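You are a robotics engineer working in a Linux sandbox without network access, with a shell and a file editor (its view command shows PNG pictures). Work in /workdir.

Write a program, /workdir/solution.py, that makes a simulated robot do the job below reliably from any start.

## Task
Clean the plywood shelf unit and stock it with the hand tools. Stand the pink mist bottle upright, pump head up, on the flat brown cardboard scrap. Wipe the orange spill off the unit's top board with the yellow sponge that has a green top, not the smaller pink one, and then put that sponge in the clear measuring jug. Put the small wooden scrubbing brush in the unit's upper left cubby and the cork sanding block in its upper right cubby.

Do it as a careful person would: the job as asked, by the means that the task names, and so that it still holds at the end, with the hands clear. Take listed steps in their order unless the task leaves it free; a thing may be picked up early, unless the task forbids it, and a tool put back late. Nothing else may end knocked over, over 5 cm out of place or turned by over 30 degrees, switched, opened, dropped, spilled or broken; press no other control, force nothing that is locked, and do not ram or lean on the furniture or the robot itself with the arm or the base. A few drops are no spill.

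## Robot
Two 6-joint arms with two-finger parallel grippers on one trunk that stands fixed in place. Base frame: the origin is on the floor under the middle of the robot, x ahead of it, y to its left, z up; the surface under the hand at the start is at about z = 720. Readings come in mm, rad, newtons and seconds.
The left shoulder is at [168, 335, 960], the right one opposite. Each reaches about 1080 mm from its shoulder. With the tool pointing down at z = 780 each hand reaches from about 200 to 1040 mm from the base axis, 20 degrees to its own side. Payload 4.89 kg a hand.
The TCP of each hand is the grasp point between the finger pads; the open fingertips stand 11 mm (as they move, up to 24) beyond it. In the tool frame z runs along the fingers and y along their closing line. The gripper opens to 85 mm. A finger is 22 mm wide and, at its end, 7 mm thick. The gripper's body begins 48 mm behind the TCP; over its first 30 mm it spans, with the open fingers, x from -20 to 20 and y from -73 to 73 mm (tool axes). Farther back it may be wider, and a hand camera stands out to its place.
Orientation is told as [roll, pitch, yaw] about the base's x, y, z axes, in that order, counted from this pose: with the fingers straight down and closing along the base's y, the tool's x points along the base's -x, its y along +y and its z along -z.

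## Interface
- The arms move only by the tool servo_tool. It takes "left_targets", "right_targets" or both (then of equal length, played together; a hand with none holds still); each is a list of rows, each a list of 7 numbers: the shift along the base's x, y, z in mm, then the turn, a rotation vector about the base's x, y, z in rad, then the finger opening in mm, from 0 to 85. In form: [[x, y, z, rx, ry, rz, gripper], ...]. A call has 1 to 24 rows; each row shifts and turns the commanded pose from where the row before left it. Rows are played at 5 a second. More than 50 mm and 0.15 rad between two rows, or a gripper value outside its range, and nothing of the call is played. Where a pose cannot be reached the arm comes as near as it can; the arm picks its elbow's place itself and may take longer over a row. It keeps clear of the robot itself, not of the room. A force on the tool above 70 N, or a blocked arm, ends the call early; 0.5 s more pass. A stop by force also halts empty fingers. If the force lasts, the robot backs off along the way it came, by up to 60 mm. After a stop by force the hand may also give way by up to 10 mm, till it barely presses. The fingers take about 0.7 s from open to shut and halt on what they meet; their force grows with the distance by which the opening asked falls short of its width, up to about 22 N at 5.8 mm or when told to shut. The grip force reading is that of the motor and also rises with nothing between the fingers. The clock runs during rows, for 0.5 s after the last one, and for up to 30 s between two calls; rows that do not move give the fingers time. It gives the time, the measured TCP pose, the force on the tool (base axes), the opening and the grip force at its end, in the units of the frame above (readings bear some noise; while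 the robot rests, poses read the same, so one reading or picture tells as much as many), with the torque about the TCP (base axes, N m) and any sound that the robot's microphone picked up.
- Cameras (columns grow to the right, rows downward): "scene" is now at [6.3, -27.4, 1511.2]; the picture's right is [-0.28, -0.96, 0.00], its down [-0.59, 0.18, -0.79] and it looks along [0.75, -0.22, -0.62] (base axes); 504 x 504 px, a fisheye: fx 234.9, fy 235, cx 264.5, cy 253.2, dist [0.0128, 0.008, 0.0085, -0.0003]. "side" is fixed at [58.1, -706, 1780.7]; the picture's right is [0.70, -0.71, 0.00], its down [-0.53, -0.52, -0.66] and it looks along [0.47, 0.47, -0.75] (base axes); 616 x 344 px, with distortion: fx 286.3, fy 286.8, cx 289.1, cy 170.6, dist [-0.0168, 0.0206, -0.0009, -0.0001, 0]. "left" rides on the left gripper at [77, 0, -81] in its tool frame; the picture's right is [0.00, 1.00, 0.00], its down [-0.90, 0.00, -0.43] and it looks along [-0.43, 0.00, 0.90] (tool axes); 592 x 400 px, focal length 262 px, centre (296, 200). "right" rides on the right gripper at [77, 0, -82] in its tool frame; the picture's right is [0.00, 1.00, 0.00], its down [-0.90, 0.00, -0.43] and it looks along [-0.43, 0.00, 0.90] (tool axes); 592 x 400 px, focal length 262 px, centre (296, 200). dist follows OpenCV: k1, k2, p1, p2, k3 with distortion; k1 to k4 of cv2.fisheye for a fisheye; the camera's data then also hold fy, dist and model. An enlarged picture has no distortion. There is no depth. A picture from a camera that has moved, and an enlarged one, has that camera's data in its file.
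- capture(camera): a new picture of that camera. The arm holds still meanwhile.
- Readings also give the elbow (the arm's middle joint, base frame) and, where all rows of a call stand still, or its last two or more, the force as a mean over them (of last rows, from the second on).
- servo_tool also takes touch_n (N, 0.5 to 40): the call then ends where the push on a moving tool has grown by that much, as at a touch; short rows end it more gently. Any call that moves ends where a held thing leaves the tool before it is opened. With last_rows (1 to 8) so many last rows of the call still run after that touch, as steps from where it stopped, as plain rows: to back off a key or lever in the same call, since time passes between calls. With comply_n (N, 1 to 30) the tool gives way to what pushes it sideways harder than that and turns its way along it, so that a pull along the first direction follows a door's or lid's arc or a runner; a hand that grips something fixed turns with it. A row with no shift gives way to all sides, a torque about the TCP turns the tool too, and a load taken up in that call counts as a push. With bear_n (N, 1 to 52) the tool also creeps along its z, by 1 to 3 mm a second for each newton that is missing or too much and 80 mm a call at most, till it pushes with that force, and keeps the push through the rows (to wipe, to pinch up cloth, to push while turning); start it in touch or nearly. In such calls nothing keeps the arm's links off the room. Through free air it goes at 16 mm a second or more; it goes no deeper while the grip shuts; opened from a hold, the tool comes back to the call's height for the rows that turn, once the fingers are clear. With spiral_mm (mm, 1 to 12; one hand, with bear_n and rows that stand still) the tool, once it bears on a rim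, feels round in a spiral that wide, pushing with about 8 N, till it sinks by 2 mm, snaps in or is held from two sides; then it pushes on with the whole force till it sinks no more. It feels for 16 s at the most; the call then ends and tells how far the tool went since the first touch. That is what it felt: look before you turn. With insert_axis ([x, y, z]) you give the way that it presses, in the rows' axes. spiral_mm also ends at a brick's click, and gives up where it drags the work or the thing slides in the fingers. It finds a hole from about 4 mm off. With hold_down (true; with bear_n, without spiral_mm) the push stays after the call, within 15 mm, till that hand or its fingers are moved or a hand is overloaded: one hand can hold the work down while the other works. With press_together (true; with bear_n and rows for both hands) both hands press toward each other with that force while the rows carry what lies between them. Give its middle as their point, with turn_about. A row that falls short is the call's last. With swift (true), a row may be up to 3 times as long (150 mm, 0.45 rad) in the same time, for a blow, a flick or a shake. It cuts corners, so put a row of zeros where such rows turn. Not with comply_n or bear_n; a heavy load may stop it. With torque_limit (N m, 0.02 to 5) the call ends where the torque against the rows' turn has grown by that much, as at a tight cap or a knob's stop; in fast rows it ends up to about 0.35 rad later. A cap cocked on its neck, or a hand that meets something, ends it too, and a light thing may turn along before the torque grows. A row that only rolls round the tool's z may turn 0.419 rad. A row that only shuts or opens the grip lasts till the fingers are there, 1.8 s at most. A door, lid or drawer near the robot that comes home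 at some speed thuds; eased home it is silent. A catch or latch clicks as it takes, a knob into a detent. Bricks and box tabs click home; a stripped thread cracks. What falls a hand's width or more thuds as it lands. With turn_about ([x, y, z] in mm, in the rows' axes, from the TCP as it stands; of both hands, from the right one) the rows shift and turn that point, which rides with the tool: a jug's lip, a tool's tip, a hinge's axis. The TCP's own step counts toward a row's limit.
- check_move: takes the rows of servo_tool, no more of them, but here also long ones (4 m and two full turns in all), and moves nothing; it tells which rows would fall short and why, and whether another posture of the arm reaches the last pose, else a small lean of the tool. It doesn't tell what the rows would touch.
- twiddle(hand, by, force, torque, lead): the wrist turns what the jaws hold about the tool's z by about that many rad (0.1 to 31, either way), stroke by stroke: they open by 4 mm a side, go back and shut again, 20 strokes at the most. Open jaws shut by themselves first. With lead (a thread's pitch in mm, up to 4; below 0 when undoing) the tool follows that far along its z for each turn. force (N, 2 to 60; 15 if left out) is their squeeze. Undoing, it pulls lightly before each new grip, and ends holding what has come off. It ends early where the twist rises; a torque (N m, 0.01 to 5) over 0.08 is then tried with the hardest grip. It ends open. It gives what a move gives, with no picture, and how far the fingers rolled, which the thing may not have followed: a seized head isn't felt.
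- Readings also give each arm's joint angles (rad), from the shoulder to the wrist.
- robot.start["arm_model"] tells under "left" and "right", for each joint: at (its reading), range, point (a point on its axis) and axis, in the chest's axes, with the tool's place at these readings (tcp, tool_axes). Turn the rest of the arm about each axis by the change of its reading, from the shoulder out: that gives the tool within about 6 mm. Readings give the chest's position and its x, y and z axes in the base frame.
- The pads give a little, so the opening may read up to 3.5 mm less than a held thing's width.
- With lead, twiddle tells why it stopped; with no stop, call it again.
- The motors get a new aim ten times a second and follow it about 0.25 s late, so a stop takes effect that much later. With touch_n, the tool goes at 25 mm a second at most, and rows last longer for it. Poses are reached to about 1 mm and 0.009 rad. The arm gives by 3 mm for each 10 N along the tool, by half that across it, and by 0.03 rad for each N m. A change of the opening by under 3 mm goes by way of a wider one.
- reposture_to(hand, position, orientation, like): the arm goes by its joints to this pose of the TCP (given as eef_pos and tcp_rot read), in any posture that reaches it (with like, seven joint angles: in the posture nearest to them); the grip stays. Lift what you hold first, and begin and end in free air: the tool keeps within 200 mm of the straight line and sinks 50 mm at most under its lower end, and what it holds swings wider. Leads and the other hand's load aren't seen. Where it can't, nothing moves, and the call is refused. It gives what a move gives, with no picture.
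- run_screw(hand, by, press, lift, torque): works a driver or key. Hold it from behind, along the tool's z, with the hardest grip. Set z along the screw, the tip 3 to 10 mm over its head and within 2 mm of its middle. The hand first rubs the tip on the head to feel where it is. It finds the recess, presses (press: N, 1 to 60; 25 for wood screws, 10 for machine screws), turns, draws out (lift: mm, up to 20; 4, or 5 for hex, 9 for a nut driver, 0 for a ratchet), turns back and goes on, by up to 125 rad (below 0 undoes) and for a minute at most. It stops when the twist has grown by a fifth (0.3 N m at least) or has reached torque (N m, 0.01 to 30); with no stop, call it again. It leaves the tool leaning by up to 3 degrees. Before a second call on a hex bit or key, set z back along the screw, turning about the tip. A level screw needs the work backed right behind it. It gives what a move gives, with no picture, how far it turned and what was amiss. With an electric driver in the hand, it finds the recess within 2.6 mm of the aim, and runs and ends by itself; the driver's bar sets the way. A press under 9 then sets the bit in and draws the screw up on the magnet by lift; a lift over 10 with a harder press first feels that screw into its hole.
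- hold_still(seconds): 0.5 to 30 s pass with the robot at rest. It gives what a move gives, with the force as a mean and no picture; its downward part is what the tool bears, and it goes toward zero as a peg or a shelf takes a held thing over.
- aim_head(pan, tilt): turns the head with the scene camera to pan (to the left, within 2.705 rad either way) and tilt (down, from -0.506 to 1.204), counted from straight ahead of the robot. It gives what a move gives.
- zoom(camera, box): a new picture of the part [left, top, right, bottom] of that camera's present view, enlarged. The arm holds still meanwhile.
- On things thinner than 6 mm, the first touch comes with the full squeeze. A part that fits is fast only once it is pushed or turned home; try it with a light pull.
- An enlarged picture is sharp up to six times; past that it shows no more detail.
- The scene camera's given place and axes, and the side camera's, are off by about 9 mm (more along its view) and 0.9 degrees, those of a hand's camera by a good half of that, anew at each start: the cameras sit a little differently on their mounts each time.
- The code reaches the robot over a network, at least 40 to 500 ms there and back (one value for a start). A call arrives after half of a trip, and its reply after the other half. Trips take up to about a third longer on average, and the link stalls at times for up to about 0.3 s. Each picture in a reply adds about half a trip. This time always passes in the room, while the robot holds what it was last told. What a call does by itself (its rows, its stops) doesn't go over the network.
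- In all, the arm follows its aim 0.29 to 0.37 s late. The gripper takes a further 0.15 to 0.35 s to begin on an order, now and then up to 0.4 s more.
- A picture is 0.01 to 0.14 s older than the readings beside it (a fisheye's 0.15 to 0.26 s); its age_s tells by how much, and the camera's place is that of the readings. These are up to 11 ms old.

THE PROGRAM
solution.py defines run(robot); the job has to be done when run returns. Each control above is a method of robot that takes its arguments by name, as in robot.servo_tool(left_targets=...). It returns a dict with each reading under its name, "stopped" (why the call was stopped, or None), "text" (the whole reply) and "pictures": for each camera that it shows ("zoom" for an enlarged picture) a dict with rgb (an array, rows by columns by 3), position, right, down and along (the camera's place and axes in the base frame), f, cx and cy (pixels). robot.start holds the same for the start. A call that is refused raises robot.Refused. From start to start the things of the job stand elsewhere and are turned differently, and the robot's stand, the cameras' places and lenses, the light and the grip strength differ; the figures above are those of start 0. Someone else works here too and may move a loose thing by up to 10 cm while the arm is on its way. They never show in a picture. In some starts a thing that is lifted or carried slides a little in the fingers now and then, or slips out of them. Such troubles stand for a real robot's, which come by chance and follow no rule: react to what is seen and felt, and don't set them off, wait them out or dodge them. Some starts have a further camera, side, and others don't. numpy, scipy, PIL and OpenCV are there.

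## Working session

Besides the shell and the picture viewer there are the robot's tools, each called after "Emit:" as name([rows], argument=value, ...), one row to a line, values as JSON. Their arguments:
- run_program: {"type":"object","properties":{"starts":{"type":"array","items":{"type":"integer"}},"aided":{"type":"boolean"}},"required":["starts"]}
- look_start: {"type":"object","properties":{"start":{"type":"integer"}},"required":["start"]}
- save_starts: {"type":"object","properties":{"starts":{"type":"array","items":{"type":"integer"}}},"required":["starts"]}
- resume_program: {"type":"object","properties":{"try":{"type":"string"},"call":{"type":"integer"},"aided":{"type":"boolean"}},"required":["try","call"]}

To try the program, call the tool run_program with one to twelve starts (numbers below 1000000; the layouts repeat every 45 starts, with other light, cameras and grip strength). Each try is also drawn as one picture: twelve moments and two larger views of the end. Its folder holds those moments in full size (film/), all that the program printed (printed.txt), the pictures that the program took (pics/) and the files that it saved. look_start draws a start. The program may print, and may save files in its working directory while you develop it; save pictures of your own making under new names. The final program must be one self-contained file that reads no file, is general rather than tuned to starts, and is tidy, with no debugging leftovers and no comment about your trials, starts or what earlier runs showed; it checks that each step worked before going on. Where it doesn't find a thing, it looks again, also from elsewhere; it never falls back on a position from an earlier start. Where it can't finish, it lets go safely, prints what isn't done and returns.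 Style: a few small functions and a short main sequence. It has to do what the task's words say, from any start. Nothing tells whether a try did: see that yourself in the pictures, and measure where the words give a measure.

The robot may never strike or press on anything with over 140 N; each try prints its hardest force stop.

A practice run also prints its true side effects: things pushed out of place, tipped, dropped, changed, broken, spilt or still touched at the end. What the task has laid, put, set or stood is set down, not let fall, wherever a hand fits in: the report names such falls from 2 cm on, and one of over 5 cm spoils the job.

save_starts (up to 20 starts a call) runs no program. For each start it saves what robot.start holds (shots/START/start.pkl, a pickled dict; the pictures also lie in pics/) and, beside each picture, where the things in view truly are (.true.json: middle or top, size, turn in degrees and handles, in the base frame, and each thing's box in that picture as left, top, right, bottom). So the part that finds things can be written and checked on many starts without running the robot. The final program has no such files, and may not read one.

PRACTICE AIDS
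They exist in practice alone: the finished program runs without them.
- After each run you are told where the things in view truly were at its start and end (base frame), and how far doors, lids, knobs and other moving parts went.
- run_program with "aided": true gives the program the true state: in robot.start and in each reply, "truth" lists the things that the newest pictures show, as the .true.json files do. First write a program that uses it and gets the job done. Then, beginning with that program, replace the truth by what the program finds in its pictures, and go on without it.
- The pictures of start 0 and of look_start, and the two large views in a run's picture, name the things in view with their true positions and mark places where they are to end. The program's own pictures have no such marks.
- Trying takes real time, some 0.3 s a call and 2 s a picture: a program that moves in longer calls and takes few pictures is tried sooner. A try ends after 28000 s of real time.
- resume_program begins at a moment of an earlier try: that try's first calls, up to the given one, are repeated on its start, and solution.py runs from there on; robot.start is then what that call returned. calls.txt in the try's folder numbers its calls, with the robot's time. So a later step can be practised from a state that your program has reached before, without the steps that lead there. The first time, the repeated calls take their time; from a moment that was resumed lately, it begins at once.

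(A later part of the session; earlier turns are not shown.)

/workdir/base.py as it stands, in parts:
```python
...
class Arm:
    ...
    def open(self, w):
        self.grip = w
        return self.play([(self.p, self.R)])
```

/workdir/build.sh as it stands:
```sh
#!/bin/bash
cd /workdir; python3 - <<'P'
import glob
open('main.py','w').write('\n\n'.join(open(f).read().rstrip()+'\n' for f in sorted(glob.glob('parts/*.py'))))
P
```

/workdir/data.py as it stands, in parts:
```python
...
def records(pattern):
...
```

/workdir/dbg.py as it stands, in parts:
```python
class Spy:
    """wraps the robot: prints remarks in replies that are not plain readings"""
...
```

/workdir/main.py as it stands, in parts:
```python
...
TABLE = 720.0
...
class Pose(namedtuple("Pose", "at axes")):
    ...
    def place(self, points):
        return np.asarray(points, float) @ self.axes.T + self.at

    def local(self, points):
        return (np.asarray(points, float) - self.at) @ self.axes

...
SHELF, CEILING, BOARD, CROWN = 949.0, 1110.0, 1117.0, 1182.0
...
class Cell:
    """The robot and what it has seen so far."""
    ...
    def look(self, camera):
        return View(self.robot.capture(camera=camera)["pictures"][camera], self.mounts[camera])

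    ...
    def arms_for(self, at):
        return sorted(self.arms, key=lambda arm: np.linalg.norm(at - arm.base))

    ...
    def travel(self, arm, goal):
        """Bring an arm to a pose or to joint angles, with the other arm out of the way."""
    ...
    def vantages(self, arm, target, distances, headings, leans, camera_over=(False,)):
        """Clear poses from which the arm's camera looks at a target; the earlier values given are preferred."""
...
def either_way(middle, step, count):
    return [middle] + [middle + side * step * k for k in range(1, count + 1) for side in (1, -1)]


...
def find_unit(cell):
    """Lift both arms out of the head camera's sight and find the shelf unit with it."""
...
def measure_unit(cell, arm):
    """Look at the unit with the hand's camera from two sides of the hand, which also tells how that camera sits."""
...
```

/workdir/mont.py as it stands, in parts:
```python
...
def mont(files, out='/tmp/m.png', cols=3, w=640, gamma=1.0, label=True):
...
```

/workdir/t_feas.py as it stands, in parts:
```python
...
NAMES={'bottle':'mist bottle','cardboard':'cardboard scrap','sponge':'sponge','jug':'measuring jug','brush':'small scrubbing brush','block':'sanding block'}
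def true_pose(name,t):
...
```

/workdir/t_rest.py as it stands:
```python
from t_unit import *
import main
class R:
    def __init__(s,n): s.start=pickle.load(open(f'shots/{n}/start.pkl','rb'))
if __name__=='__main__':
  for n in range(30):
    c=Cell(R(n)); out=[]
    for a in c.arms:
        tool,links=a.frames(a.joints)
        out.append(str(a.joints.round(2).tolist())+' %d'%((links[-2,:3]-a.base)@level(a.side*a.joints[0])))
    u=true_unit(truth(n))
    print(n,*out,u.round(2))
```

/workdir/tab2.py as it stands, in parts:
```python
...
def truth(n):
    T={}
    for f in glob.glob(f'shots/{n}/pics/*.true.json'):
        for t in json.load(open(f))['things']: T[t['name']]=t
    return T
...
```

```bash
cd /workdir && cat parts/70_plans.py parts/80_moves.py parts/90_job.py
```

```text
# ---------------------------------------------------------------- planning grips and ways
# A grip is the tool's pose in the thing's frame. A way is a list of the thing's poses, from free air to its place.

def backed(pose, by):
    return pose.moved(-by * pose.axes[:, 2])


def grips_on(name, offsets, leans, camera_over=(False,)):
    """Grips across a lying thing, `offset` short of its middle, with the fingertips just over what it lies on."""
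    fingers = hand_balls(SOFT.get(name, SIZES[name][1]))
    fingers = fingers[fingers[:, 2] > 0]
    grips = []
    for offset, lean, over in ranked(offsets, leans, camera_over):
        axes = tool_axes(0, lean, over)
        height = 3.5 - (fingers[:, :3] @ axes[2] - fingers[:, 3]).min()
        grips.append(Pose(np.array([-offset, 0, height - SIZES[name][2] / 2]), axes))
    return grips


GRIPS = {"bottle": grips_on("bottle", [24], [1.05, 0.87], [False, True]), "brush": grips_on("brush", [24], [0.87]),
         "sponge": grips_on("sponge", [22], [0.85, 0.95], [True]), "block": grips_on("block", [26], [0.85])}


def way_in(name, pose, grip):
    """The tool's poses from free air to its grip on a thing."""
    grasp = pose.then(grip)
    balls = placed(backed(grasp, 150), laden(name, grip))
    rise = max(0, CRUISE + 20 - (balls[:, 2] - balls[:, 3]).min())
    return [backed(grasp, 150).moved(Z * rise), backed(grasp, 60), grasp]


def best(options, room, enough, least):
    """The first option with enough room, else the roomiest that has the least room needed, else None."""
    choice = None
    for option in options:
        gap = room(option)
        if gap >= enough:
            return option
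        if gap > least:
            choice, least = option, gap
    return choice


def room_to_grasp(cell, name, arm, grip, face):
    return cell.room_along(arm, way_in(name, face, grip), hand_balls(wide_for(name)), cell.obstacles(but=name))


def grasp_for(cell, name, pose, holds, least=5):
    """Of the holds (arm, grip), one with room to take the thing at this pose: the arm, the grip and the thing's face."""
    options = [(*hold, face) for hold in holds for face in faces(name, pose)]
    return best(options, lambda option: room_to_grasp(cell, name, *option), 9, least)


def way_for(cell, name, arm, grip, ways):
    """Of the ways, one with room for the arm to carry the thing along it."""
    def room(way):
        return cell.room_along(arm, [pose.then(grip) for pose in way], laden(name, grip), cell.obstacles(but=name))

    return best(ways, room, 8, 3)


def headings_from(arm, at):
    return either_way(bearing(at - arm.base), 0.52, 6)


def ways_down(name, at, attitude, headings, short=0):
    """Ways that set a thing down on a spot from above; they begin `short` of it, from where the hand can see it."""
    rest = at + Z * height_of(name, attitude) / 2
    return [[Pose(rest + shift, turn(Z * heading) @ attitude)
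             for shift in (Z * (CRUISE - TABLE + 25) + short * level(heading), Z * 60, Z * 12)] for heading in headings]


def ways_onto_cardboard(cell, arm):
    at = cell.things["cardboard"].at + Z * SIZES["cardboard"][2] / 2
    return ways_down("bottle", at, ON_END, np.add(headings_from(arm, at), np.pi), 110)


def ways_into_cubby(cell, name, side):
    rest = np.array([SIZES[name][0] / 2 + 16, np.mean(CUBBIES[side]), SHELF + SIZES[name][2] / 2])
    return [[cell.unit.then(Pose.flat(*(rest + Y * aside - back * level(yaw) + Z * up), yaw))
             for back, up in ((190, 40), (90, 24), (30, 12), (0, 7))]
            for yaw, aside in ranked(either_way(0, 0.17, 3), either_way(0, 8, 1))]


def ways_over_spill(cell, arm):
    """Strokes across the spill, there and back in lanes that overlap."""
    low, high = cell.spill.min(0), cell.spill.max(0)
    lanes = np.linspace(low[0] + 5, high[0] - 15, int((high[0] - low[0]) / 30) + 1)
    ends = np.clip([low[1] - 45, high[1] + 45], 85 - INNER, INNER - 85)[::arm.side]
    points = [(lane, end, BOARD + 30) for lane in lanes for end in (*ends, ends[0])]
    points.insert(0, np.add(points[0], (-60, 0, 70)))
    return [[cell.unit.then(Pose.flat(*(point + 20 * level(yaw)), yaw)) for point in points]
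            for yaw in either_way(0, 0.22, 4)]


def ways_over_jug(cell, arm):
    """Ways that bring the sponge, hanging by one end, to just over the jug's mouth."""
    mouth = cell.things["jug"].at + Z * SIZES["jug"][2] / 2
    return [[Pose(mouth + shift, turn(Z * heading) @ turn(Y * 1.2)) for shift in (Z * 130 - 90 * level(heading), Z * 70)]
            for heading in headings_from(arm, mouth)]


def ways_aside(cell, name, holds):
    """Ways that set a thing on a bare spot before the unit, where one of the holds has room to take it."""
    spots = grid([-330, -260, -400, -190, -460], either_way(0, 70, 4), [TABLE])
    spots = cell.unit.place(spots[np.argsort(np.hypot(spots[:, 0] + 300, spots[:, 1]))])
    for spot in spots[gaps(np.column_stack([spots, np.full(len(spots), 65)]), cell.obstacles(but=name)) > 15]:
        for attitude in [FLAT] + [ON_END] * (name == "bottle"):
            for way in ways_down(name, spot, attitude, headings_from(holds[0][0], spot)[:5]):
                if grasp_for(cell, name, way[-1].moved(-Z * 12), holds[:3], least=9):
                    yield from zip(*[faces(name, pose) for pose in way])
# ---------------------------------------------------------------- picking up and setting down

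def must(stopped, doing):
    if stopped:
        raise Trouble(f"{doing}: {stopped}")


def check_hold(arm):
    name = arm.held[0]
    if arm.squeeze < 4 or name not in SOFT and abs(arm.opening - SIZES[name][1]) > 7:
        raise Trouble(f"the {name} isn't in the fingers ({arm.opening:.0f} mm apart, {arm.squeeze:.0f} N)")


def withdraw(arm):
    """Go back the way that the hand came since it left free air."""
    trail = arm.trail[::-1]
    if trail:
        arm.line(*trail)
    arm.trail = []


def grasp(cell, name, arm, grip, face):
    """Close the fingers on a thing, looking at it at each step of the way in; False if it lies otherwise than planned."""
    cell.travel(arm, way_in(name, face, grip)[0])
    arm.set_grip(wide_for(name))
    for step, tolerance in enumerate((25, 12, 8)):
        if step:
            must(arm.line(way_in(name, face, grip)[step], touch_n=10), f"reaching for the {name}")
        moved = look_again(cell, arm, name)
        if moved < tolerance:
            face = min(faces(name, cell.things[name]), key=lambda other: apart(face, other))
        if moved >= tolerance or step < 2 and room_to_grasp(cell, name, arm, grip, face) < 2:
            withdraw(arm)
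            return False
    arm.set_grip(SOFT.get(name, 0))
    arm.held = name, grip
    del cell.things[name]
    check_hold(arm)
    return True


def lift(arm):
    """Raise what was just grasped and take it out to free air."""
    hover, near = arm.trail[:2]
    must(arm.line(arm.pose.moved(Z * 10), near.moved(Z * 10), hover, step=15), f"lifting the {arm.held[0]}")
    arm.trail = []
    check_hold(arm)


def carry(cell, arm, ways, target=None):
    """Take the held thing to the start of one of the ways to its place, and see that the target is still there."""
    name, grip = arm.held
    for _ in range(4):
        way = way_for(cell, name, arm, grip, ways(cell, arm))
        if way is None:
            raise Trouble(f"there is no clear way for the {name}")
        cell.travel(arm, way[0].then(grip))
        check_hold(arm)
        if target is None or look_again(cell, arm, target) < 4:
            return [pose.then(grip) for pose in way]
    raise Trouble(f"the {target} wasn't seen to stay in one place")


def touch_down(arm, force, depth=24):
    name = arm.held[0]
    stopped = arm.play(between(arm.pose, arm.pose.moved(-Z * depth), 1.2), touch_n=force)
    check_hold(arm)
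    if not stopped:
        raise Trouble(f"the {name} met nothing to rest on")


def let_go(cell, arm, opening=None):
    (name, grip), arm.held = arm.held, None
    cell.things[name] = arm.pose.then(grip.inverse())
    arm.set_grip(opening or wide_for(name))


def set_down(cell, arm, way):
    must(arm.line(*way[1:], touch_n=10), f"bringing the {arm.held[0]} to its place")
    touch_down(arm, 4)
    let_go(cell, arm)
    arm.trail.append(way[-1])
    withdraw(arm)


def fetch(cell, name, ways, next_ways=None):
    """Get a thing into a hand that can take it along one of the ways, and return that arm.

    Where no such hand has room to grasp it, it's taken from above and laid down elsewhere first.
    """
    for _ in range(10):
        holds = [(arm, grip) for grip in GRIPS[name] for arm in cell.arms_for(ways(cell, cell.arms[0])[0][-1].at)
                 if way_for(cell, name, arm, grip, ways(cell, arm))]
        if next_ways:
            holds.sort(key=lambda hold: not way_for(cell, name, *hold, next_ways(cell, hold[0])))
        if not holds:
            raise Trouble(f"no arm can bring the {name} to its place")
        holder = cell.holder()
        if any(arm is holder and grip is holder.held[1] for arm, grip in holds):
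            return holder
        if holder:
            set_down(cell, holder, carry(cell, holder, lambda *_: ways_aside(cell, name, holds)))
            continue
        search(cell, name)
        plain = grips_on(name, [0], [0, 0.3, 0.6], [False, True]) + GRIPS[name]
        others = [(arm, grip) for grip in plain for arm in (holds[0][0], cell.other(holds[0][0]))]
        plan = grasp_for(cell, name, cell.things[name], holds, 8) or grasp_for(cell, name, cell.things[name], others)
        if plan is None:
            raise Trouble(f"no hand has room to take the {name}")
        if grasp(cell, name, *plan):
            lift(plan[0])
    raise Trouble(f"the {name} couldn't be picked up")
# ---------------------------------------------------------------- the job

def draw_from_wall(cell):
    """The hand is too wide for a firm grip on a bottle beside a cubby's wall: draw it aside by its shoulder."""
    holds = [(arm, grip) for arm in cell.arms_for(cell.things["bottle"].at) for grip in grips_on("bottle", [58, 62], [1.2, 1.05])]
    for _ in range(4):
        _, y, z = cell.unit.local(cell.things["bottle"].at)
        aside = np.mean(CUBBIES["left" if y > 0 else "right"]) - y
        if not SHELF < z < CEILING or abs(aside) < 20:
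            return
        plan = grasp_for(cell, "bottle", cell.things["bottle"], holds)
        if plan and grasp(cell, "bottle", *plan):
            arm, shift = plan[0], cell.unit.axes @ [-8, 0.85 * aside, 0]
            trail = [pose.moved(shift) for pose in arm.trail]
            must(arm.line(arm.pose.moved(shift), step=5), "drawing the bottle from the wall")
            let_go(cell, arm)
            arm.trail = trail
            withdraw(arm)


def stand_bottle(cell):
    draw_from_wall(cell)
    arm = fetch(cell, "bottle", ways_onto_cardboard)
    set_down(cell, arm, carry(cell, arm, ways_onto_cardboard, "cardboard"))


def wipe_spill(cell):
    arm = fetch(cell, "sponge", ways_over_spill, ways_over_jug)
    way = carry(cell, arm, ways_over_spill)
    must(arm.line(way[1]), "bringing the sponge to the board")
    touch_down(arm, 7)
    strokes = [pose.moved(Z * (arm.pose.at[2] - pose.at[2])) for pose in way[1:]]
    must(arm.line(*strokes, *strokes[::-1], step=12), "wiping")
    arm.trail = way[:2]
    withdraw(arm)
    cell.look(arm.name)


def drop_sponge(cell):
    arm = fetch(cell, "sponge", ways_over_jug)
    way = carry(cell, arm, ways_over_jug, "jug")
    rim = cell.things["jug"].at[2] + SIZES["jug"][2] / 2
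    must(arm.line(way[1]), "bringing the sponge to the jug")
    must(arm.line(way[1].moved(Z * (rim - 17 - way[1].at[2])), step=4, touch_n=3), "lowering the sponge into the jug")
    let_go(cell, arm, 62)
    withdraw(arm)


def stow(cell, name, side):
    def ways(cell, _):
        return ways_into_cubby(cell, name, side)

    arm = fetch(cell, name, ways)
    set_down(cell, arm, carry(cell, arm, ways))
```

```bash
cd /workdir && cat exp_full.py dbg.py data.py t_find.py fake.py t_feas.py mont.py dev.py; ls runs; ls runs/017_start0 runs/017_start0/pics | head -80
```

```text
import sys, time, traceback, pickle; sys.path.insert(0,'/workdir')
import main
from main import *
from dbg import Spy
from t_feas import true_pose, NAMES
def run(robot):
    robot=Spy(robot); cell=Cell(robot); rec=[]
    def locate(cell,name,view,expected=None):
        T={t['name']:t for t in robot.last['truth']}; t=T.get(NAMES[name])
        if not rec or rec[-1]['pic'] is not view.picture:
            cam=[k for k,m in cell.mounts.items() if m is view.mount][0]; h=cell.holder()
            rec.append(dict(pic=view.picture,cam=cam,truth=T,alltruth=dict(robot.truth),asked=[],held=h and (h.held[0],tuple(h.held[1]),tuple(h.pose)),
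                            arms=[(a.joints,tuple(a.pose),a.opening) for a in cell.arms],n=robot.n,things={k:tuple(v) for k,v in cell.things.items()}))
        rec[-1]['asked'].append((name,expected and tuple(expected)))
        if t is None: return None
        if name=='bottle' and t['tilt']<45: return Pose(np.array([*t['centre'][:2],t['foot_top_z'][0]+50.5]),ON_END)
        p=true_pose(name,t)
        if name=='bottle': p=p.moved(p.axes[:,0]*BOTTLE_SHIFT)
        if expected is not None and min(apart(expected,f) for f in faces(name,p))>8: print(robot.n,'moved',name,(p.at-expected.at).round())
        return p
    BOTTLE_SHIFT=3.5
    main.locate=locate
    ch=main.check_hold
    def check_hold(arm):
        view=cell.look(arm.name); name,grip=arm.held; t={t['name']:t for t in robot.last['truth']}.get(NAMES[name])
        rec.append(dict(pic=view.picture,cam=arm.name,truth={NAMES[name]:t},alltruth=dict(robot.truth),asked=[],held=(name,tuple(grip),tuple(arm.pose)),n=robot.n))
        if t:
            e=arm.pose.then(grip.inverse()); d=e.local(t['centre']).round().astype(int)
            print(' %d:%s %s%s %.0fmm %.0fN'%(robot.n,name[:3],d.tolist(),'' if 'tilt' not in t else ' t%d'%t['tilt'],arm.opening,arm.squeeze),end='')
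        ch(arm)
    main.check_hold=check_hold
    try:
        find_unit(cell)
        for arm in cell.arms: measure_unit(cell,arm)
        search(cell,*SIZES); cell.spill=np.array([[28,-32],[84,32.]])
        for name,f in (('bottle',stand_bottle),('wipe',wipe_spill),('sponge',drop_sponge),('brush',lambda c:stow(c,'brush','left')),('block',lambda c:stow(c,'block','right'))):
            for k in range(2):
                try:
                    f(cell); print(robot.n,name,'done')
                    if name!='wipe':
                        arm=min(cell.arms,key=lambda a:np.linalg.norm(a.pose.at-cell.things[name].at)); locate(cell,name,cell.look(arm.name),cell.things[name])
                    break
                except Trouble as e:
                    print(robot.n,name,'TROUBLE',e)
                    for a in cell.arms:
                        if a.held:
                            robot.capture(camera=a.name); print(robot.truth[NAMES[a.held[0]]])
                            try: ch(a)
                            except Trouble: a.held=None
                        if not a.held: a.set_grip(60)
                        withdraw(a)
    except Exception: print(traceback.format_exc()[-600:])
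    pickle.dump(dict(rec=rec,mounts=cell.mounts,unit=tuple(cell.unit)),open('rec.pkl','wb'))
class Spy:
    """wraps the robot: prints remarks in replies that are not plain readings"""
    def __init__(self, robot): self._r=robot; self.start=robot.start; self.Refused=robot.Refused; self.n=0; self.truth={}; self._t(robot.start)
    def _t(self,r):
        for t in r.get('truth') or []: self.truth[t['name']]=t
    def __getattr__(self, name):
        f=getattr(self._r,name)
        def call(**kw):
            r=f(**kw); self.n+=1; self.last=r; self._t(r)
            odd=[l for l in r['text'].split('\n') if l and not l.startswith(('clock','left_','right_','chest','head pan','left joints','right joints'))]
            if name=='servo_tool' and (odd or r['stopped']) and not ('as much as was asked' in str(r['stopped']) and kw.get('touch_n') in (4,7)): print('  [%d] %s'%(self.n,' / '.join(odd)[:200]))
            return r
        return call
from t_feas import *
def tpose(name,t):
    if name=='bottle' and t['tilt']<45: return Pose(np.array([*t['centre'][:2],t['foot_top_z'][0]+50.5]),turn(Z*np.radians(t['yaw']))@ON_END)
    p=true_pose(name,t); return p.moved(p.axes[:,0]*3.5) if name=='bottle' else p
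def records(pattern):
    for d in sorted(glob.glob(f'runs/{pattern}')):
        try: r=pickle.load(open(d+'/rec.pkl','rb'))
        except FileNotFoundError: continue
        for i,x in enumerate(r['rec']):
            if x.get('tag')=='head': continue
            if isinstance(x['truth'],list): x['truth']={t['name']:t for t in x['truth']}; x['asked']=[(k,None) for k in NAMES]
            x['id']='%s:%d'%(d[5:].replace('_start','/'),i); x['view']=View(x['pic'],r['mounts'][x['cam']]); x['unit']=Pose(*r['unit']); x['mounts']=r['mounts']
            yield x
def crop(x,pts,img=None,size=300,pad=14):
    px=x['view'].project(pts); c=(px.min(0)+px.max(0))/2; h=(px.max(0)-px.min(0)).max()/2+pad; k=size/2/h
    M=np.array([[k,0,size/2-k*c[0]],[0,k,size/2-k*c[1]]])
    a=cv2.warpAffine(x['pic']['rgb'] if img is None else img,M,(size,size),flags=cv2.INTER_CUBIC)
    return a,lambda p:p*k+M[:,2]
def poly(a,px,col=(0,255,0),closed=True): cv2.polylines(a,[np.round(np.clip(px,-3000,3000)*8).astype(np.int32)],closed,col,1,cv2.LINE_AA,3)
from data import *
import sys, warnings, collections
class C: pass
def prep(x):
    c=C(); c.unit=x['unit']; c.things={}; v=x['view']
    if 'arms' in x:
        j,p,o=x['arms'][x['cam']=='right']; tool=Pose(*p); balls=hand_balls(int(round(o)))
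        if x['held']: balls=np.vstack([balls,laden(x['held'][0],Pose(*x['held'][1]))[len(balls):]])
    else:
        ax=np.array([[0,1,0],[-.9,0,-.43],[-.43,0,.9]]).T; tool=v.given.then(Pose(CAMERA,ax).inverse()); balls=hand_balls(85)
    v.hide(placed(tool,balls)); return c,v
def err(name,p,q):
    if name=='jug': return np.linalg.norm(p.at-q.at)
    if name=='bottle' and not stands(p): return min(apart(q,f) for f in faces('block',p))
    return min(apart(q,f) for f in faces(name,p))
if __name__=='__main__':
  name=sys.argv[1]; out=[]; t0=time.time()
  for x in list(records('01[2367]_*'))+list(records('009_*')):
    ask=[a for a in x['asked'] if a[0]==name]
    if not ask: continue
    c,v=prep(x); t=x['truth'].get(NAMES[name]); q=t and tpose(name,t); im=tinted(v,TINTS[name])
    e=ask[0][1] and Pose(*ask[0][1])
    if e and q and abs(e.at[2]-q.at[2])>12: continue
    if e and q: e=Pose(q.at+[3,-3,0],turn(Z*.06)@q.axes)
    rounds=[[(agreement(v,im,SHAPES[name],p),p) for p in r] for r in candidates(c,name,v,im,e)]
    allc=[(s,err(name,p,q) if q else 999,p) for r in rounds for s,p in r]
    good=max([a for a in allc if a[1]<15],key=lambda a:a[0],default=(0,-1,None)); bad=max([a for a in allc if a[1]>=15],key=lambda a:a[0],default=(0,-1,None))
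    vis=-1
    if q: _,px,nr=outline(v,SHAPES[name],q); vis=np.isfinite(steps_across(im,px,nr)).mean()
    out.append((x['id'],bool(e),vis,good,bad,x,q))
  print(name,len(out),'%.0fs'%(time.time()-t0))
  for ex in (False,True):
    g=np.array([[o[3][0],o[3][1],o[4][0]] for o in out if o[1]==ex and o[2]>.8])
    if len(g): print(' expected' if ex else ' survey',len(g),'score',np.percentile(g[:,0],[0,10,50]).round(2),'err',np.percentile(g[:,1],[50,90,100]).round(1))
  print(' worst true:',[(o[0],round(o[3][0],2),round(o[3][1]),round(o[2],1)) for o in sorted([o for o in out if o[2]>.8],key=lambda o:o[3][0])[:8]])
  print(' best false:',[(o[0],round(o[4][0],2),round(o[4][1]),round(o[3][0],2)) for o in sorted(out,key=lambda o:-o[4][0])[:8]])
  pickle.dump([(o[0],o[2],o[3][0],o[3][1],o[3][2] and tuple(o[3][2]),o[4][0],o[4][2] and tuple(o[4][2]),o[6] and tuple(o[6])) for o in out],open(f'/tmp/f_{name}.pkl','wb'))
"""kinematic stand-in for the robot, for checking plans offline"""
from t_feas import *
import main, traceback, sys
class Fake:
    class Refused(Exception): pass
    def check_move(s,**k): return {'text':''}
def offline(n,verbose=False):
    c=true_cell(n); c.spill=np.array([[28,-32],[84,32.]]); log=[]
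    c.look=lambda cam:None
    for a in c.arms:
        a.robot=Fake(); a.joints=REST.copy(); a.pose=a.frames(REST)[0]
        def play(poses,a=a,**o):
            if o.get('touch_n') in (4,7):
                poses=poses[:10]
            for p in poses:
                j=a.solve(p)
                if j is not None: a.joints=j
            a.pose=poses[-1]; a.opening=SIZES[a.held[0]][1] if a.held else a.grip
            return 'touch' if o.get('touch_n') in (4,7) else None
        a.play=play
    main.look_again=lambda *a:0; main.locate=None
    main.check_hold=lambda a:None
    g0=main.__dict__.setdefault('_g0',main.grasp)
    def g(cell,name,arm,grip,face): log.append('%s:%s%.0f%s'%(name[:3],arm.name[0],np.degrees(np.arccos(-grip.axes[2,2])),'o' if grip.axes[2,0]>0 else '')); return g0(cell,name,arm,grip,face)
    main.grasp=g; t=time.time()
    for f in (main.stand_bottle,main.wipe_spill,main.drop_sponge,lambda c:main.stow(c,'brush','left'),lambda c:main.stow(c,'block','right')):
        try: f(c)
        except (Trouble,StopIteration) as e:
            log.append('!!'+str(e))
            for a in c.arms: a.held=None; a.joints=REST.copy(); a.pose=a.frames(REST)[0]; a.trail=[]
    print(n,'%.0fs'%(time.time()-t),*log,flush=True)
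if __name__=='__main__':
    for n in (map(int,sys.argv[1:]) if sys.argv[1:] else range(30)): offline(n)
from t_rest import *
NAMES={'bottle':'mist bottle','cardboard':'cardboard scrap','sponge':'sponge','jug':'measuring jug','brush':'small scrubbing brush','block':'sanding block'}
def true_pose(name,t):
    c=np.array(t['centre'],float)
    if name=='sponge':
        k=np.array(t['corners']); a,b=k[1]-k[0],k[2]-k[1]
        h=bearing(a if np.linalg.norm(a[:2])>np.linalg.norm(b[:2]) else b); return Pose.flat(*c,h)
    h=np.radians(t['yaw'])
    if name=='bottle': return Pose.flat(*c,h+np.pi/2)
    if name=='jug': return Pose.flat(*(c-15*level(h)),h)
    return Pose.flat(*c,h)
def true_cell(n):
    c=Cell(R(n)); T=truth(n); u=true_unit(T); c.unit=Pose.flat(u[0],u[1],0,u[2])
    c.things={k:true_pose(k,T[v]) for k,v in NAMES.items() if v in T}
    return c
if __name__=='__main__':
  for n in range(30):
    c=true_cell(n); out=[]
    for name,side in (('brush','left'),('block','right')):
        s=''
        for a in c.arms:
            gs=grips_on(name,[18],[.78]); 
            g=[c.room_along(a,way_in(name,c.things[name].then(x).moved(Z*12)),hand_balls(85),c.obstacles(but=[name]),40) for x in gs]
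            H=SIZES[name][2]/2; v=np.mean(CUBBIES[side])
            w=max(room_on(c,a,name,gs[0],[c.unit.then(Pose.flat(*(np.array([68,v,SHELF+H+up])-back*level(yaw)),yaw)) for back,up in ((170,30),(60,16),(0,8))]) for yaw in (0,.2,-.2,.4,-.4))
            s+=' %s g%4.0f,%4.0f p%4.0f'%(a.name[0],*g,w)
        out.append(s)
    s=''
    for a in c.arms:
        gs=grips_on('sponge',[22],[.9,.78],[True])[:2]+grips_on('sponge',[22],[.78])
        g=[c.room_along(a,way_in('sponge',c.things['sponge'].then(x).moved(Z*12)),hand_balls(85),c.obstacles(but=['sponge']),40) for x in gs]
        w=[max(room_on(c,a,'sponge',gs[k],[c.unit.then(Pose.flat(u,v,BOARD+30,yaw)) for u,v in ((30,-50),(30,50),(90,50),(90,-50))]) for yaw in either_way(0,.25,4)) for k in (0,2)]
        j=max(room_on(c,a,'sponge',gs[0],[Pose(c.things['jug'].at+Z*up,turn(Z*h)@turn(Y*1.2)) for up in (200,140)]) for h in either_way(0,.5,6))
        s+=' %s g%4.0f,%4.0f w%4.0f,%4.0f j%4.0f'%(a.name[0],max(g[:2]),max(g[2:]),*w,j)
    print('%2d'%n,' |'.join(out+[s]).replace('-inf','   x'))
import sys, glob
from PIL import Image, ImageDraw
def mont(files, out='/tmp/m.png', cols=3, w=640, gamma=1.0, label=True):
    ims=[Image.open(f).convert('RGB') if isinstance(f,str) else Image.fromarray(f) for f in files]
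    ims=[im.resize((w,int(im.height*w/im.width)),Image.LANCZOS) for im in ims]
    if gamma!=1: ims=[im.point(lambda v:255*(v/255)**gamma) for im in ims]
    rows=[ims[i:i+cols] for i in range(0,len(ims),cols)]
    H=sum(max(i.height for i in r) for r in rows)
    W=Image.new('RGB',(w*cols,H)); y=0;k=0
    for r in rows:
        for j,im in enumerate(r):
            W.paste(im,(j*w,y))
            if label: ImageDraw.Draw(W).text((j*w+3,y+3),files[k].split('/')[-1] if isinstance(files[k],str) else str(k),fill=(255,255,0))
            k+=1
        y+=max(i.height for i in r)
    W.save(out)
if __name__=='__main__':
    import argparse
    a=argparse.ArgumentParser(); a.add_argument('f',nargs='+'); a.add_argument('-c',type=int,default=3); a.add_argument('-w',type=int,default=640); a.add_argument('-g',type=float,default=1.0); a.add_argument('-o',default='/tmp/m.png')
    a=a.parse_args(); mont(a.f,a.o,a.c,a.w,a.g)
import json, glob, numpy as np, cv2
from PIL import Image
def load(f):
    d=json.load(open(f.replace('.png','.json')))
    d={k:(np.array(v) if isinstance(v,list) else v) for k,v in d.items()}
    d['rgb']=np.array(Image.open(f).convert('RGB')); return d
def proj(p,P):
    d=np.asarray(P,float)-p['position']; x,y,z=d@p['right'],d@p['down'],d@p['along']
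    if p.get('model')=='fisheye':
        r=np.hypot(x,y); t=np.arctan2(r,z); k=p['dist']; td=t*(1+k[0]*t**2+k[1]*t**4+k[2]*t**6+k[3]*t**8)
        return np.stack([p['cx']+p['f']*td*x/r,p['cy']+p['fy']*td*y/r],-1)
    return np.stack([p['cx']+p['f']*x/z,p['cy']+p['f']*y/z],-1)
def rect(p,o,u,v,nu,nv):
    P=np.asarray(o,float)+np.arange(nu)[None,:,None]*np.asarray(u,float)+np.arange(nv)[:,None,None]*np.asarray(v,float)
    m=proj(p,P).astype(np.float32)-0.5
    return cv2.remap(p['rgb'],m[...,0],m[...,1],cv2.INTER_CUBIC)
def save(a,f='/tmp/m.png'): Image.fromarray(np.ascontiguousarray(a)).save(f)
def overlay(view, segs, scale=2, color=(0,255,0), img=None):
    a=cv2.resize(view.picture['rgb'],None,fx=scale,fy=scale,interpolation=cv2.INTER_CUBIC) if img is None else img
    for s in segs:
        s=np.array(s,float)
        P=np.linspace(s[0],s[1],12) if len(s)==2 else s
        px=((view.project(P)+.5)*scale-.5)
        cv2.polylines(a,[np.round(np.clip(px,-5000,5000)*8).astype(np.int32)],False,color,1,cv2.LINE_AA,3)
    return a
003_start0
004_start0
005_start0
006_start0
007_start0
008_start0
009_start0
009_start27
009_start4
009_start5
010_start27
011_start0
012_start1
012_start11
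012_start16
012_start2
012_start20
012_start23
012_start27
012_start3
012_start4
012_start5
012_start6
012_start7
013_start11
013_start16
013_start4
013_start7
014_start0
015_start0
016_start0
017_start1
017_start11
017_start3
017_start5
017_start6
017_start7ls: cannot access 'runs/017_start0': No such file or directory
ls: cannot access 'runs/017_start0/pics': No such file or directory
```

```bash
cd /workdir && cat > /tmp/a.py <<'E'
import sys; sys.path.insert(0,'/workdir')
from data import *
from mont import mont
R=list(records('017_*'))+list(records('016_*'))
print(len(R))
import collections
for x in R:
    if x['id'].startswith('017/1:') : print(x['id'],x['cam'],[(a[0],a[1] is not None) for a in x['asked']],x['held'] and x['held'][0], list(x['truth'])[:0])
S=[x for x in R if len(x['asked'])>1 or (x['asked'] and x['asked'][0][1] is None)]
print([x['id'] for x in S])
mont([x['pic']['rgb'] for x in S[:12]],cols=3,w=592)
E
python -W ignore /tmp/a.py; for p in '009_*' '012_*' '013_*'; do python -W ignore -c "
from data import *
print('$p',len(list(records('$p'))))"; done
```

```text
323
017/1:0 left [('bottle', False), ('cardboard', False), ('sponge', False), ('jug', False), ('brush', False), ('block', False)] None []
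017/1:1 left [('bottle', True)] None []
017/1:2 left [('bottle', True)] None []
017/1:3 left [('bottle', True)] None []
017/1:4 left [] bottle []
017/1:5 left [('bottle', True)] None []
017/1:6 left [('bottle', True)] None []
017/1:7 left [('bottle', True)] None []
017/1:8 left [] bottle []
017/1:9 left [] bottle []
017/1:10 left [] bottle []
017/1:11 left [('cardboard', True)] bottle []
017/1:12 left [] bottle []
017/1:13 left [('bottle', True)] None []
017/1:14 right [('sponge', True)] None []
017/1:15 right [('sponge', True)] None []
017/1:16 right [('sponge', True)] None []
017/1:17 right [] sponge []
017/1:18 right [] sponge []
017/1:19 right [] sponge []
017/1:20 right [] sponge []
017/1:21 right [('sponge', True)] None []
017/1:22 right [('sponge', True)] None []
017/1:23 right [('sponge', True)] None []
017/1:24 right [] sponge []
017/1:25 right [] sponge []
017/1:26 right [] sponge []
017/1:27 right [] sponge []
017/1:28 right [] sponge []
017/1:29 right [('jug', True)] sponge []
017/1:30 right [('sponge', True)] None []
017/1:31 left [('brush', True)] None []
017/1:32 left [('brush', True)] None []
017/1:33 left [('brush', True)] None []
017/1:34 left [] brush []
017/1:35 left [] brush []
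017/1:36 left [] brush []
017/1:37 left [] brush []
017/1:38 left [('brush', True)] None []
017/1:39 right [('block', True)] None []
017/1:40 right [('block', True)] None []
017/1:41 right [('block', True)] None []
017/1:42 right [('block', True)] None []
017/1:43 right [('block', True)] None []
017/1:44 right [('block', True)] None []
017/1:45 right [] block []
017/1:46 right [] block []
017/1:47 right [] block []
['017/1:0', '017/11:0', '017/3:0', '017/5:0', '017/6:0', '017/7:0', '016/0:0', '016/0:12', '016/0:16', '016/0:20', '016/0:24', '016/0:28']
009_* 8
012_* 16
013_* 16
```

View /tmp/m.png

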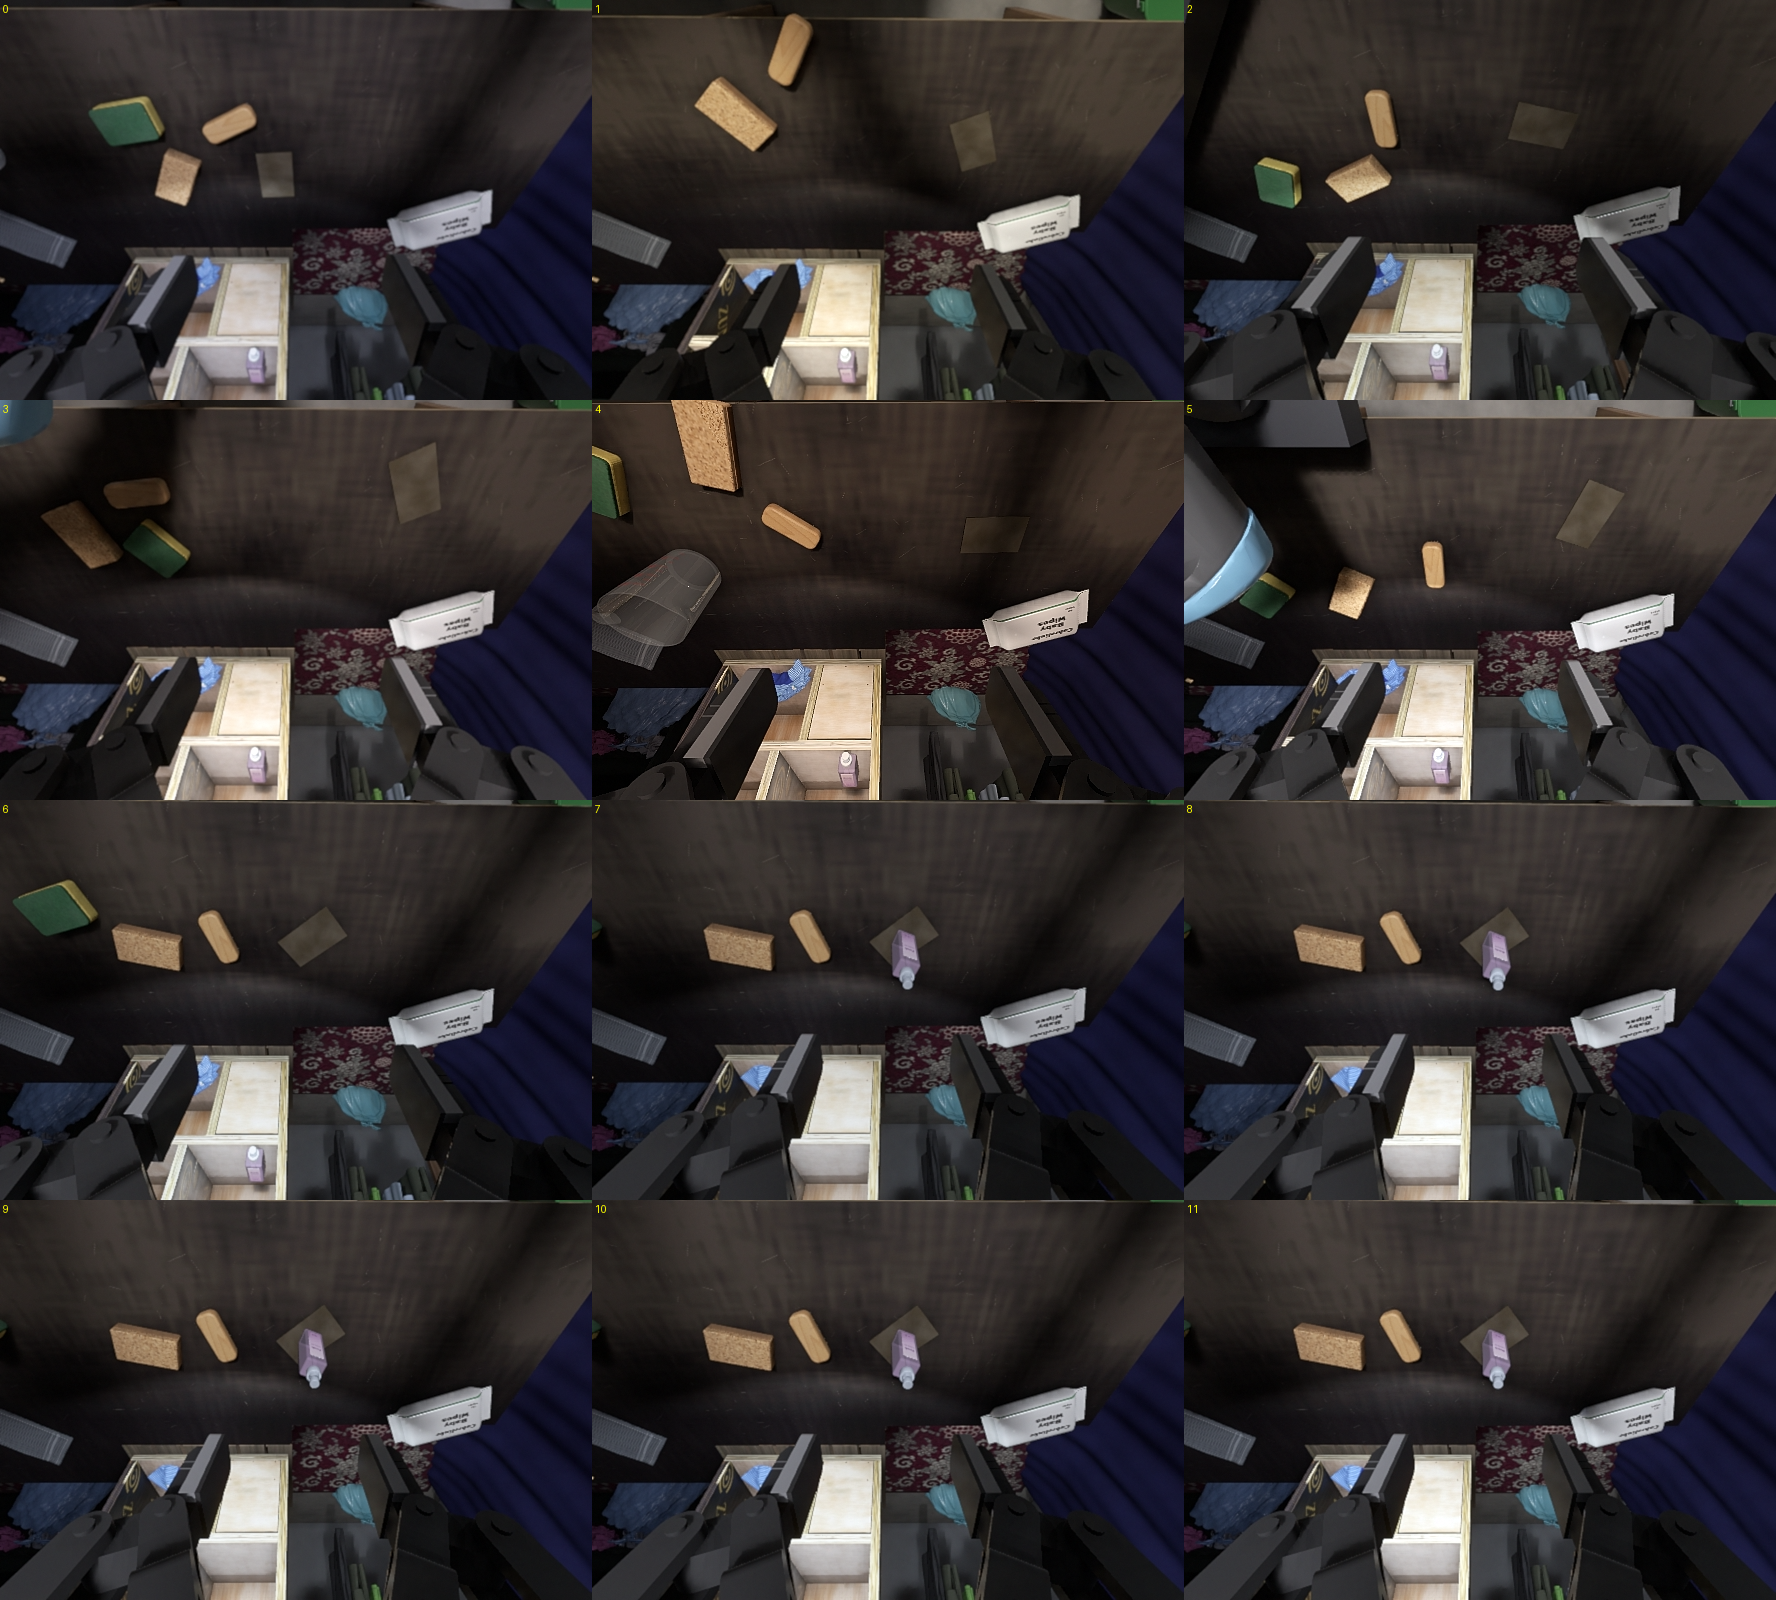

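```bash
cd /workdir && cat > /tmp/a.py <<'E'
import sys; sys.path.insert(0,'/workdir')
from data import *
from mont import mont
R={x['id']:x for x in records('017_start1')}
ids=[1,2,3,5,6,7,8,11,13,14,15,16,21,22,23,29,31,32,33,34,38,42,43,44,45]
mont([R['017/1:%d'%i]['pic']['rgb'] for i in ids],cols=5,w=390)
E
python -W ignore /tmp/a.py
```

```text
(no output)
```

View /tmp/m.png

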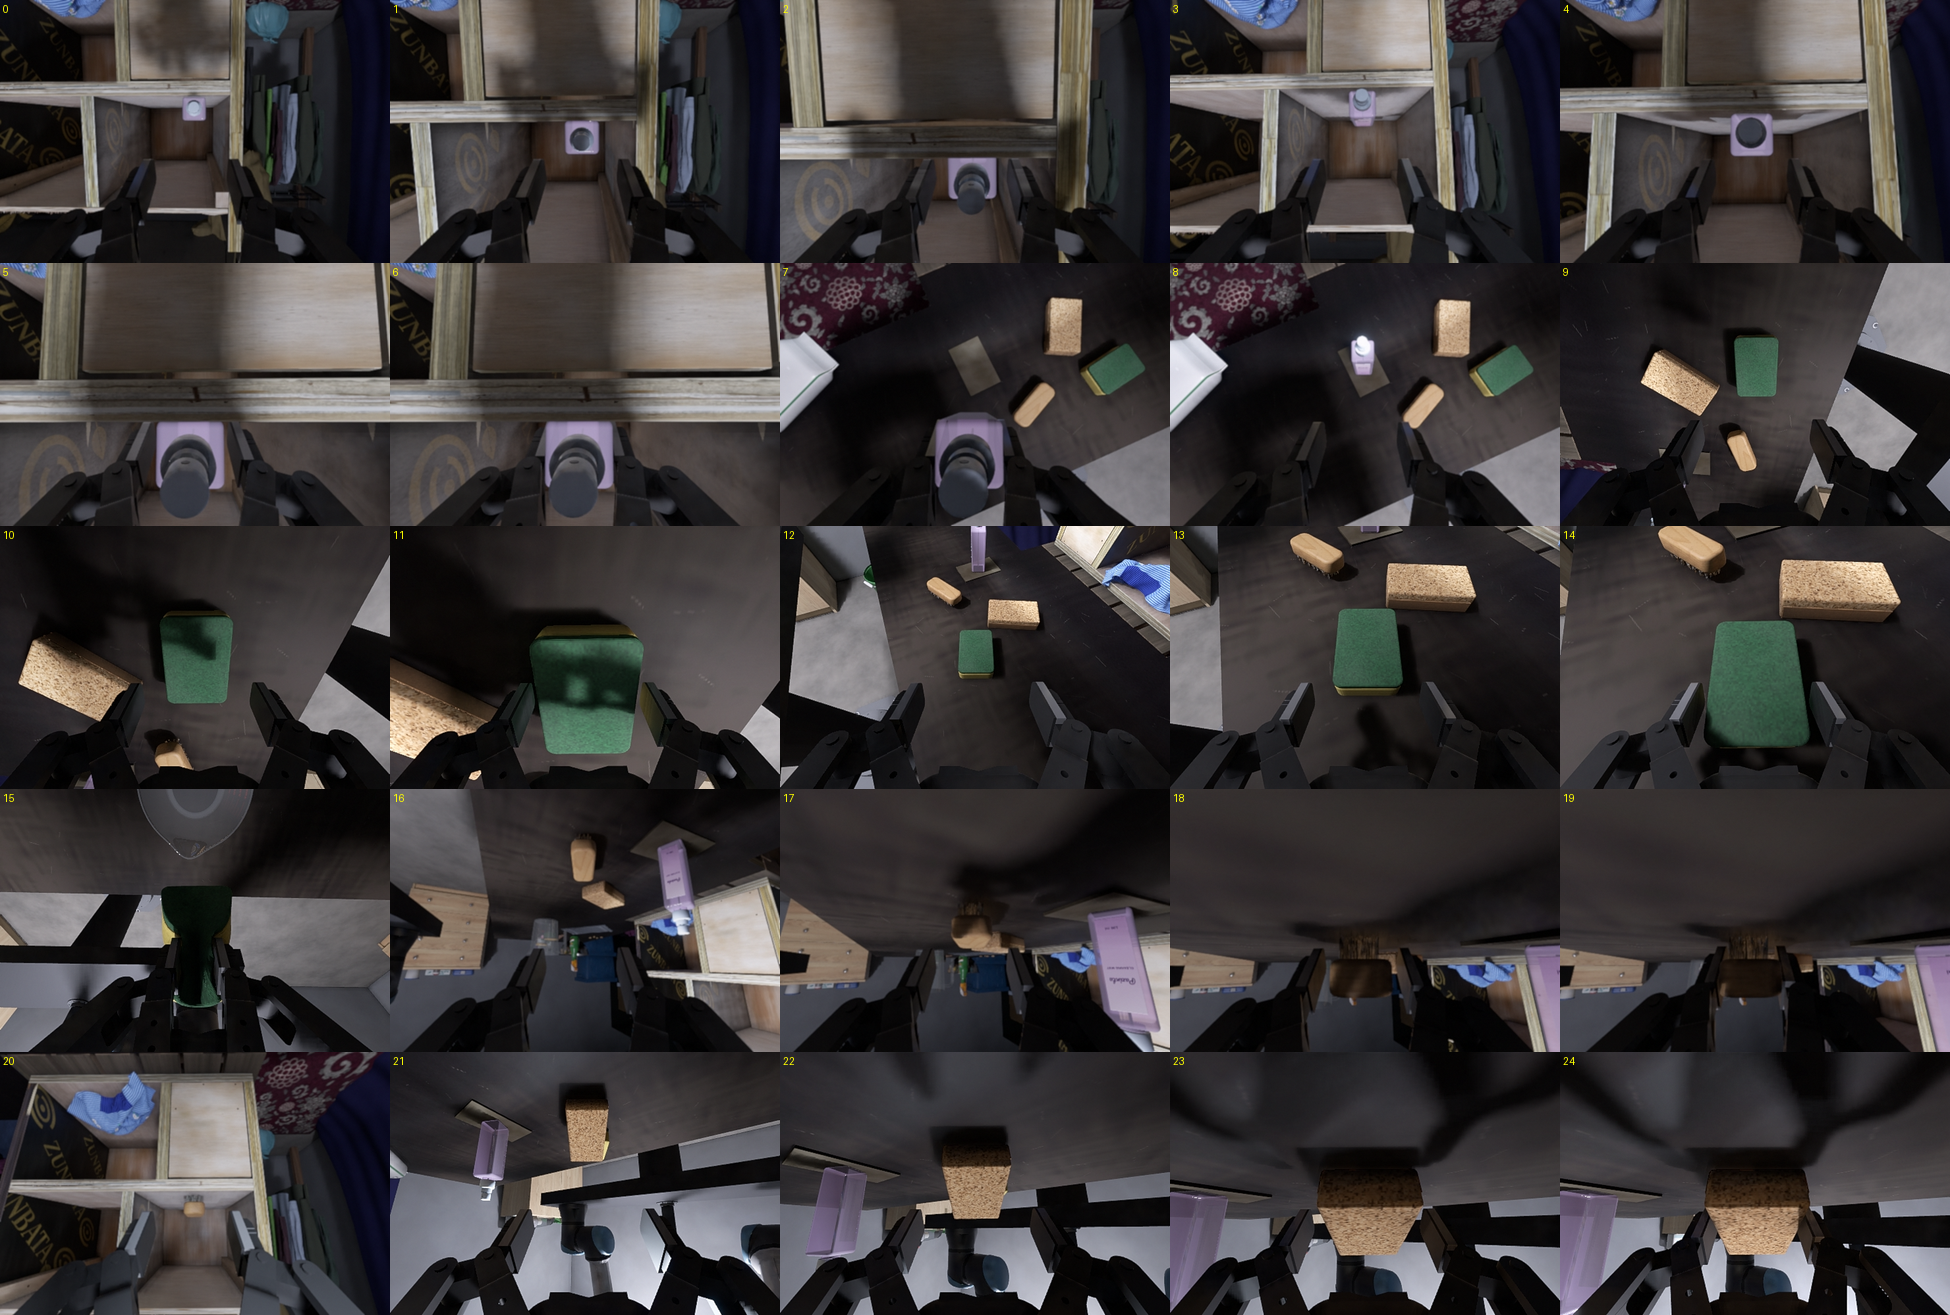

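```bash
cd /workdir && cat > exp_views.py <<'E'
import sys, time, traceback, pickle; sys.path.insert(0,'/workdir')
from main import *
from dbg import Spy
from t_feas import true_pose, NAMES
def run(robot):
    robot=Spy(robot); cell=Cell(robot); rec=[]
    def shot(arm,tag):
        view=cell.look(arm.name)
        rec.append(dict(pic=view.picture,cam=arm.name,truth=dict(robot.truth),asked=[(k,None) for k in NAMES],held=None,tag=tag,
                            arms=[(a.joints,tuple(a.pose),a.opening) for a in cell.arms],n=robot.n))
    def go(tag,target,distances,leans,over,arms=None):
        at=cell.unit.place(target)
        for arm in arms or cell.arms_for(at):
            pose=next(cell.vantages(arm,at,distances,either_way(cell.unit.heading,0.35,4),leans,over),None)
            if pose: cell.travel(arm,pose); shot(arm,tag); return
        print('no',tag)
    try:
        find_unit(cell)
        table=((520,450,600,380),(0.26,0.45,0.1,0.65),[False])
        L,R=cell.arms
        measure_unit(cell,L)
        go('cubbyL',(60,100,SHELF),(260,300,230,350),(1.0,1.15,0.85,1.3),[True])
        go('board',(70,0,BOARD),(260,300,230,350),(0.8,0.95,0.65,1.1),[True])
        go('tableL',(-330,200,TABLE),*table)
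        go('tableM',(-330,-50,TABLE),*table)
        measure_unit(cell,R)
        go('tableR',(-330,-330,TABLE),*table)
        jug=true_pose('jug',robot.truth[NAMES['jug']]); 
        go('jug',cell.unit.local(jug.at),(300,350,260),(0.26,0.1,0.45),[False,True])
    except Exception: print(traceback.format_exc()[-600:])
    pickle.dump(dict(rec=rec,mounts=cell.mounts,unit=tuple(cell.unit)),open('rec.pkl','wb'))
E
./build.sh; cp exp_views.py solution.py
```

```text
(no output)
```

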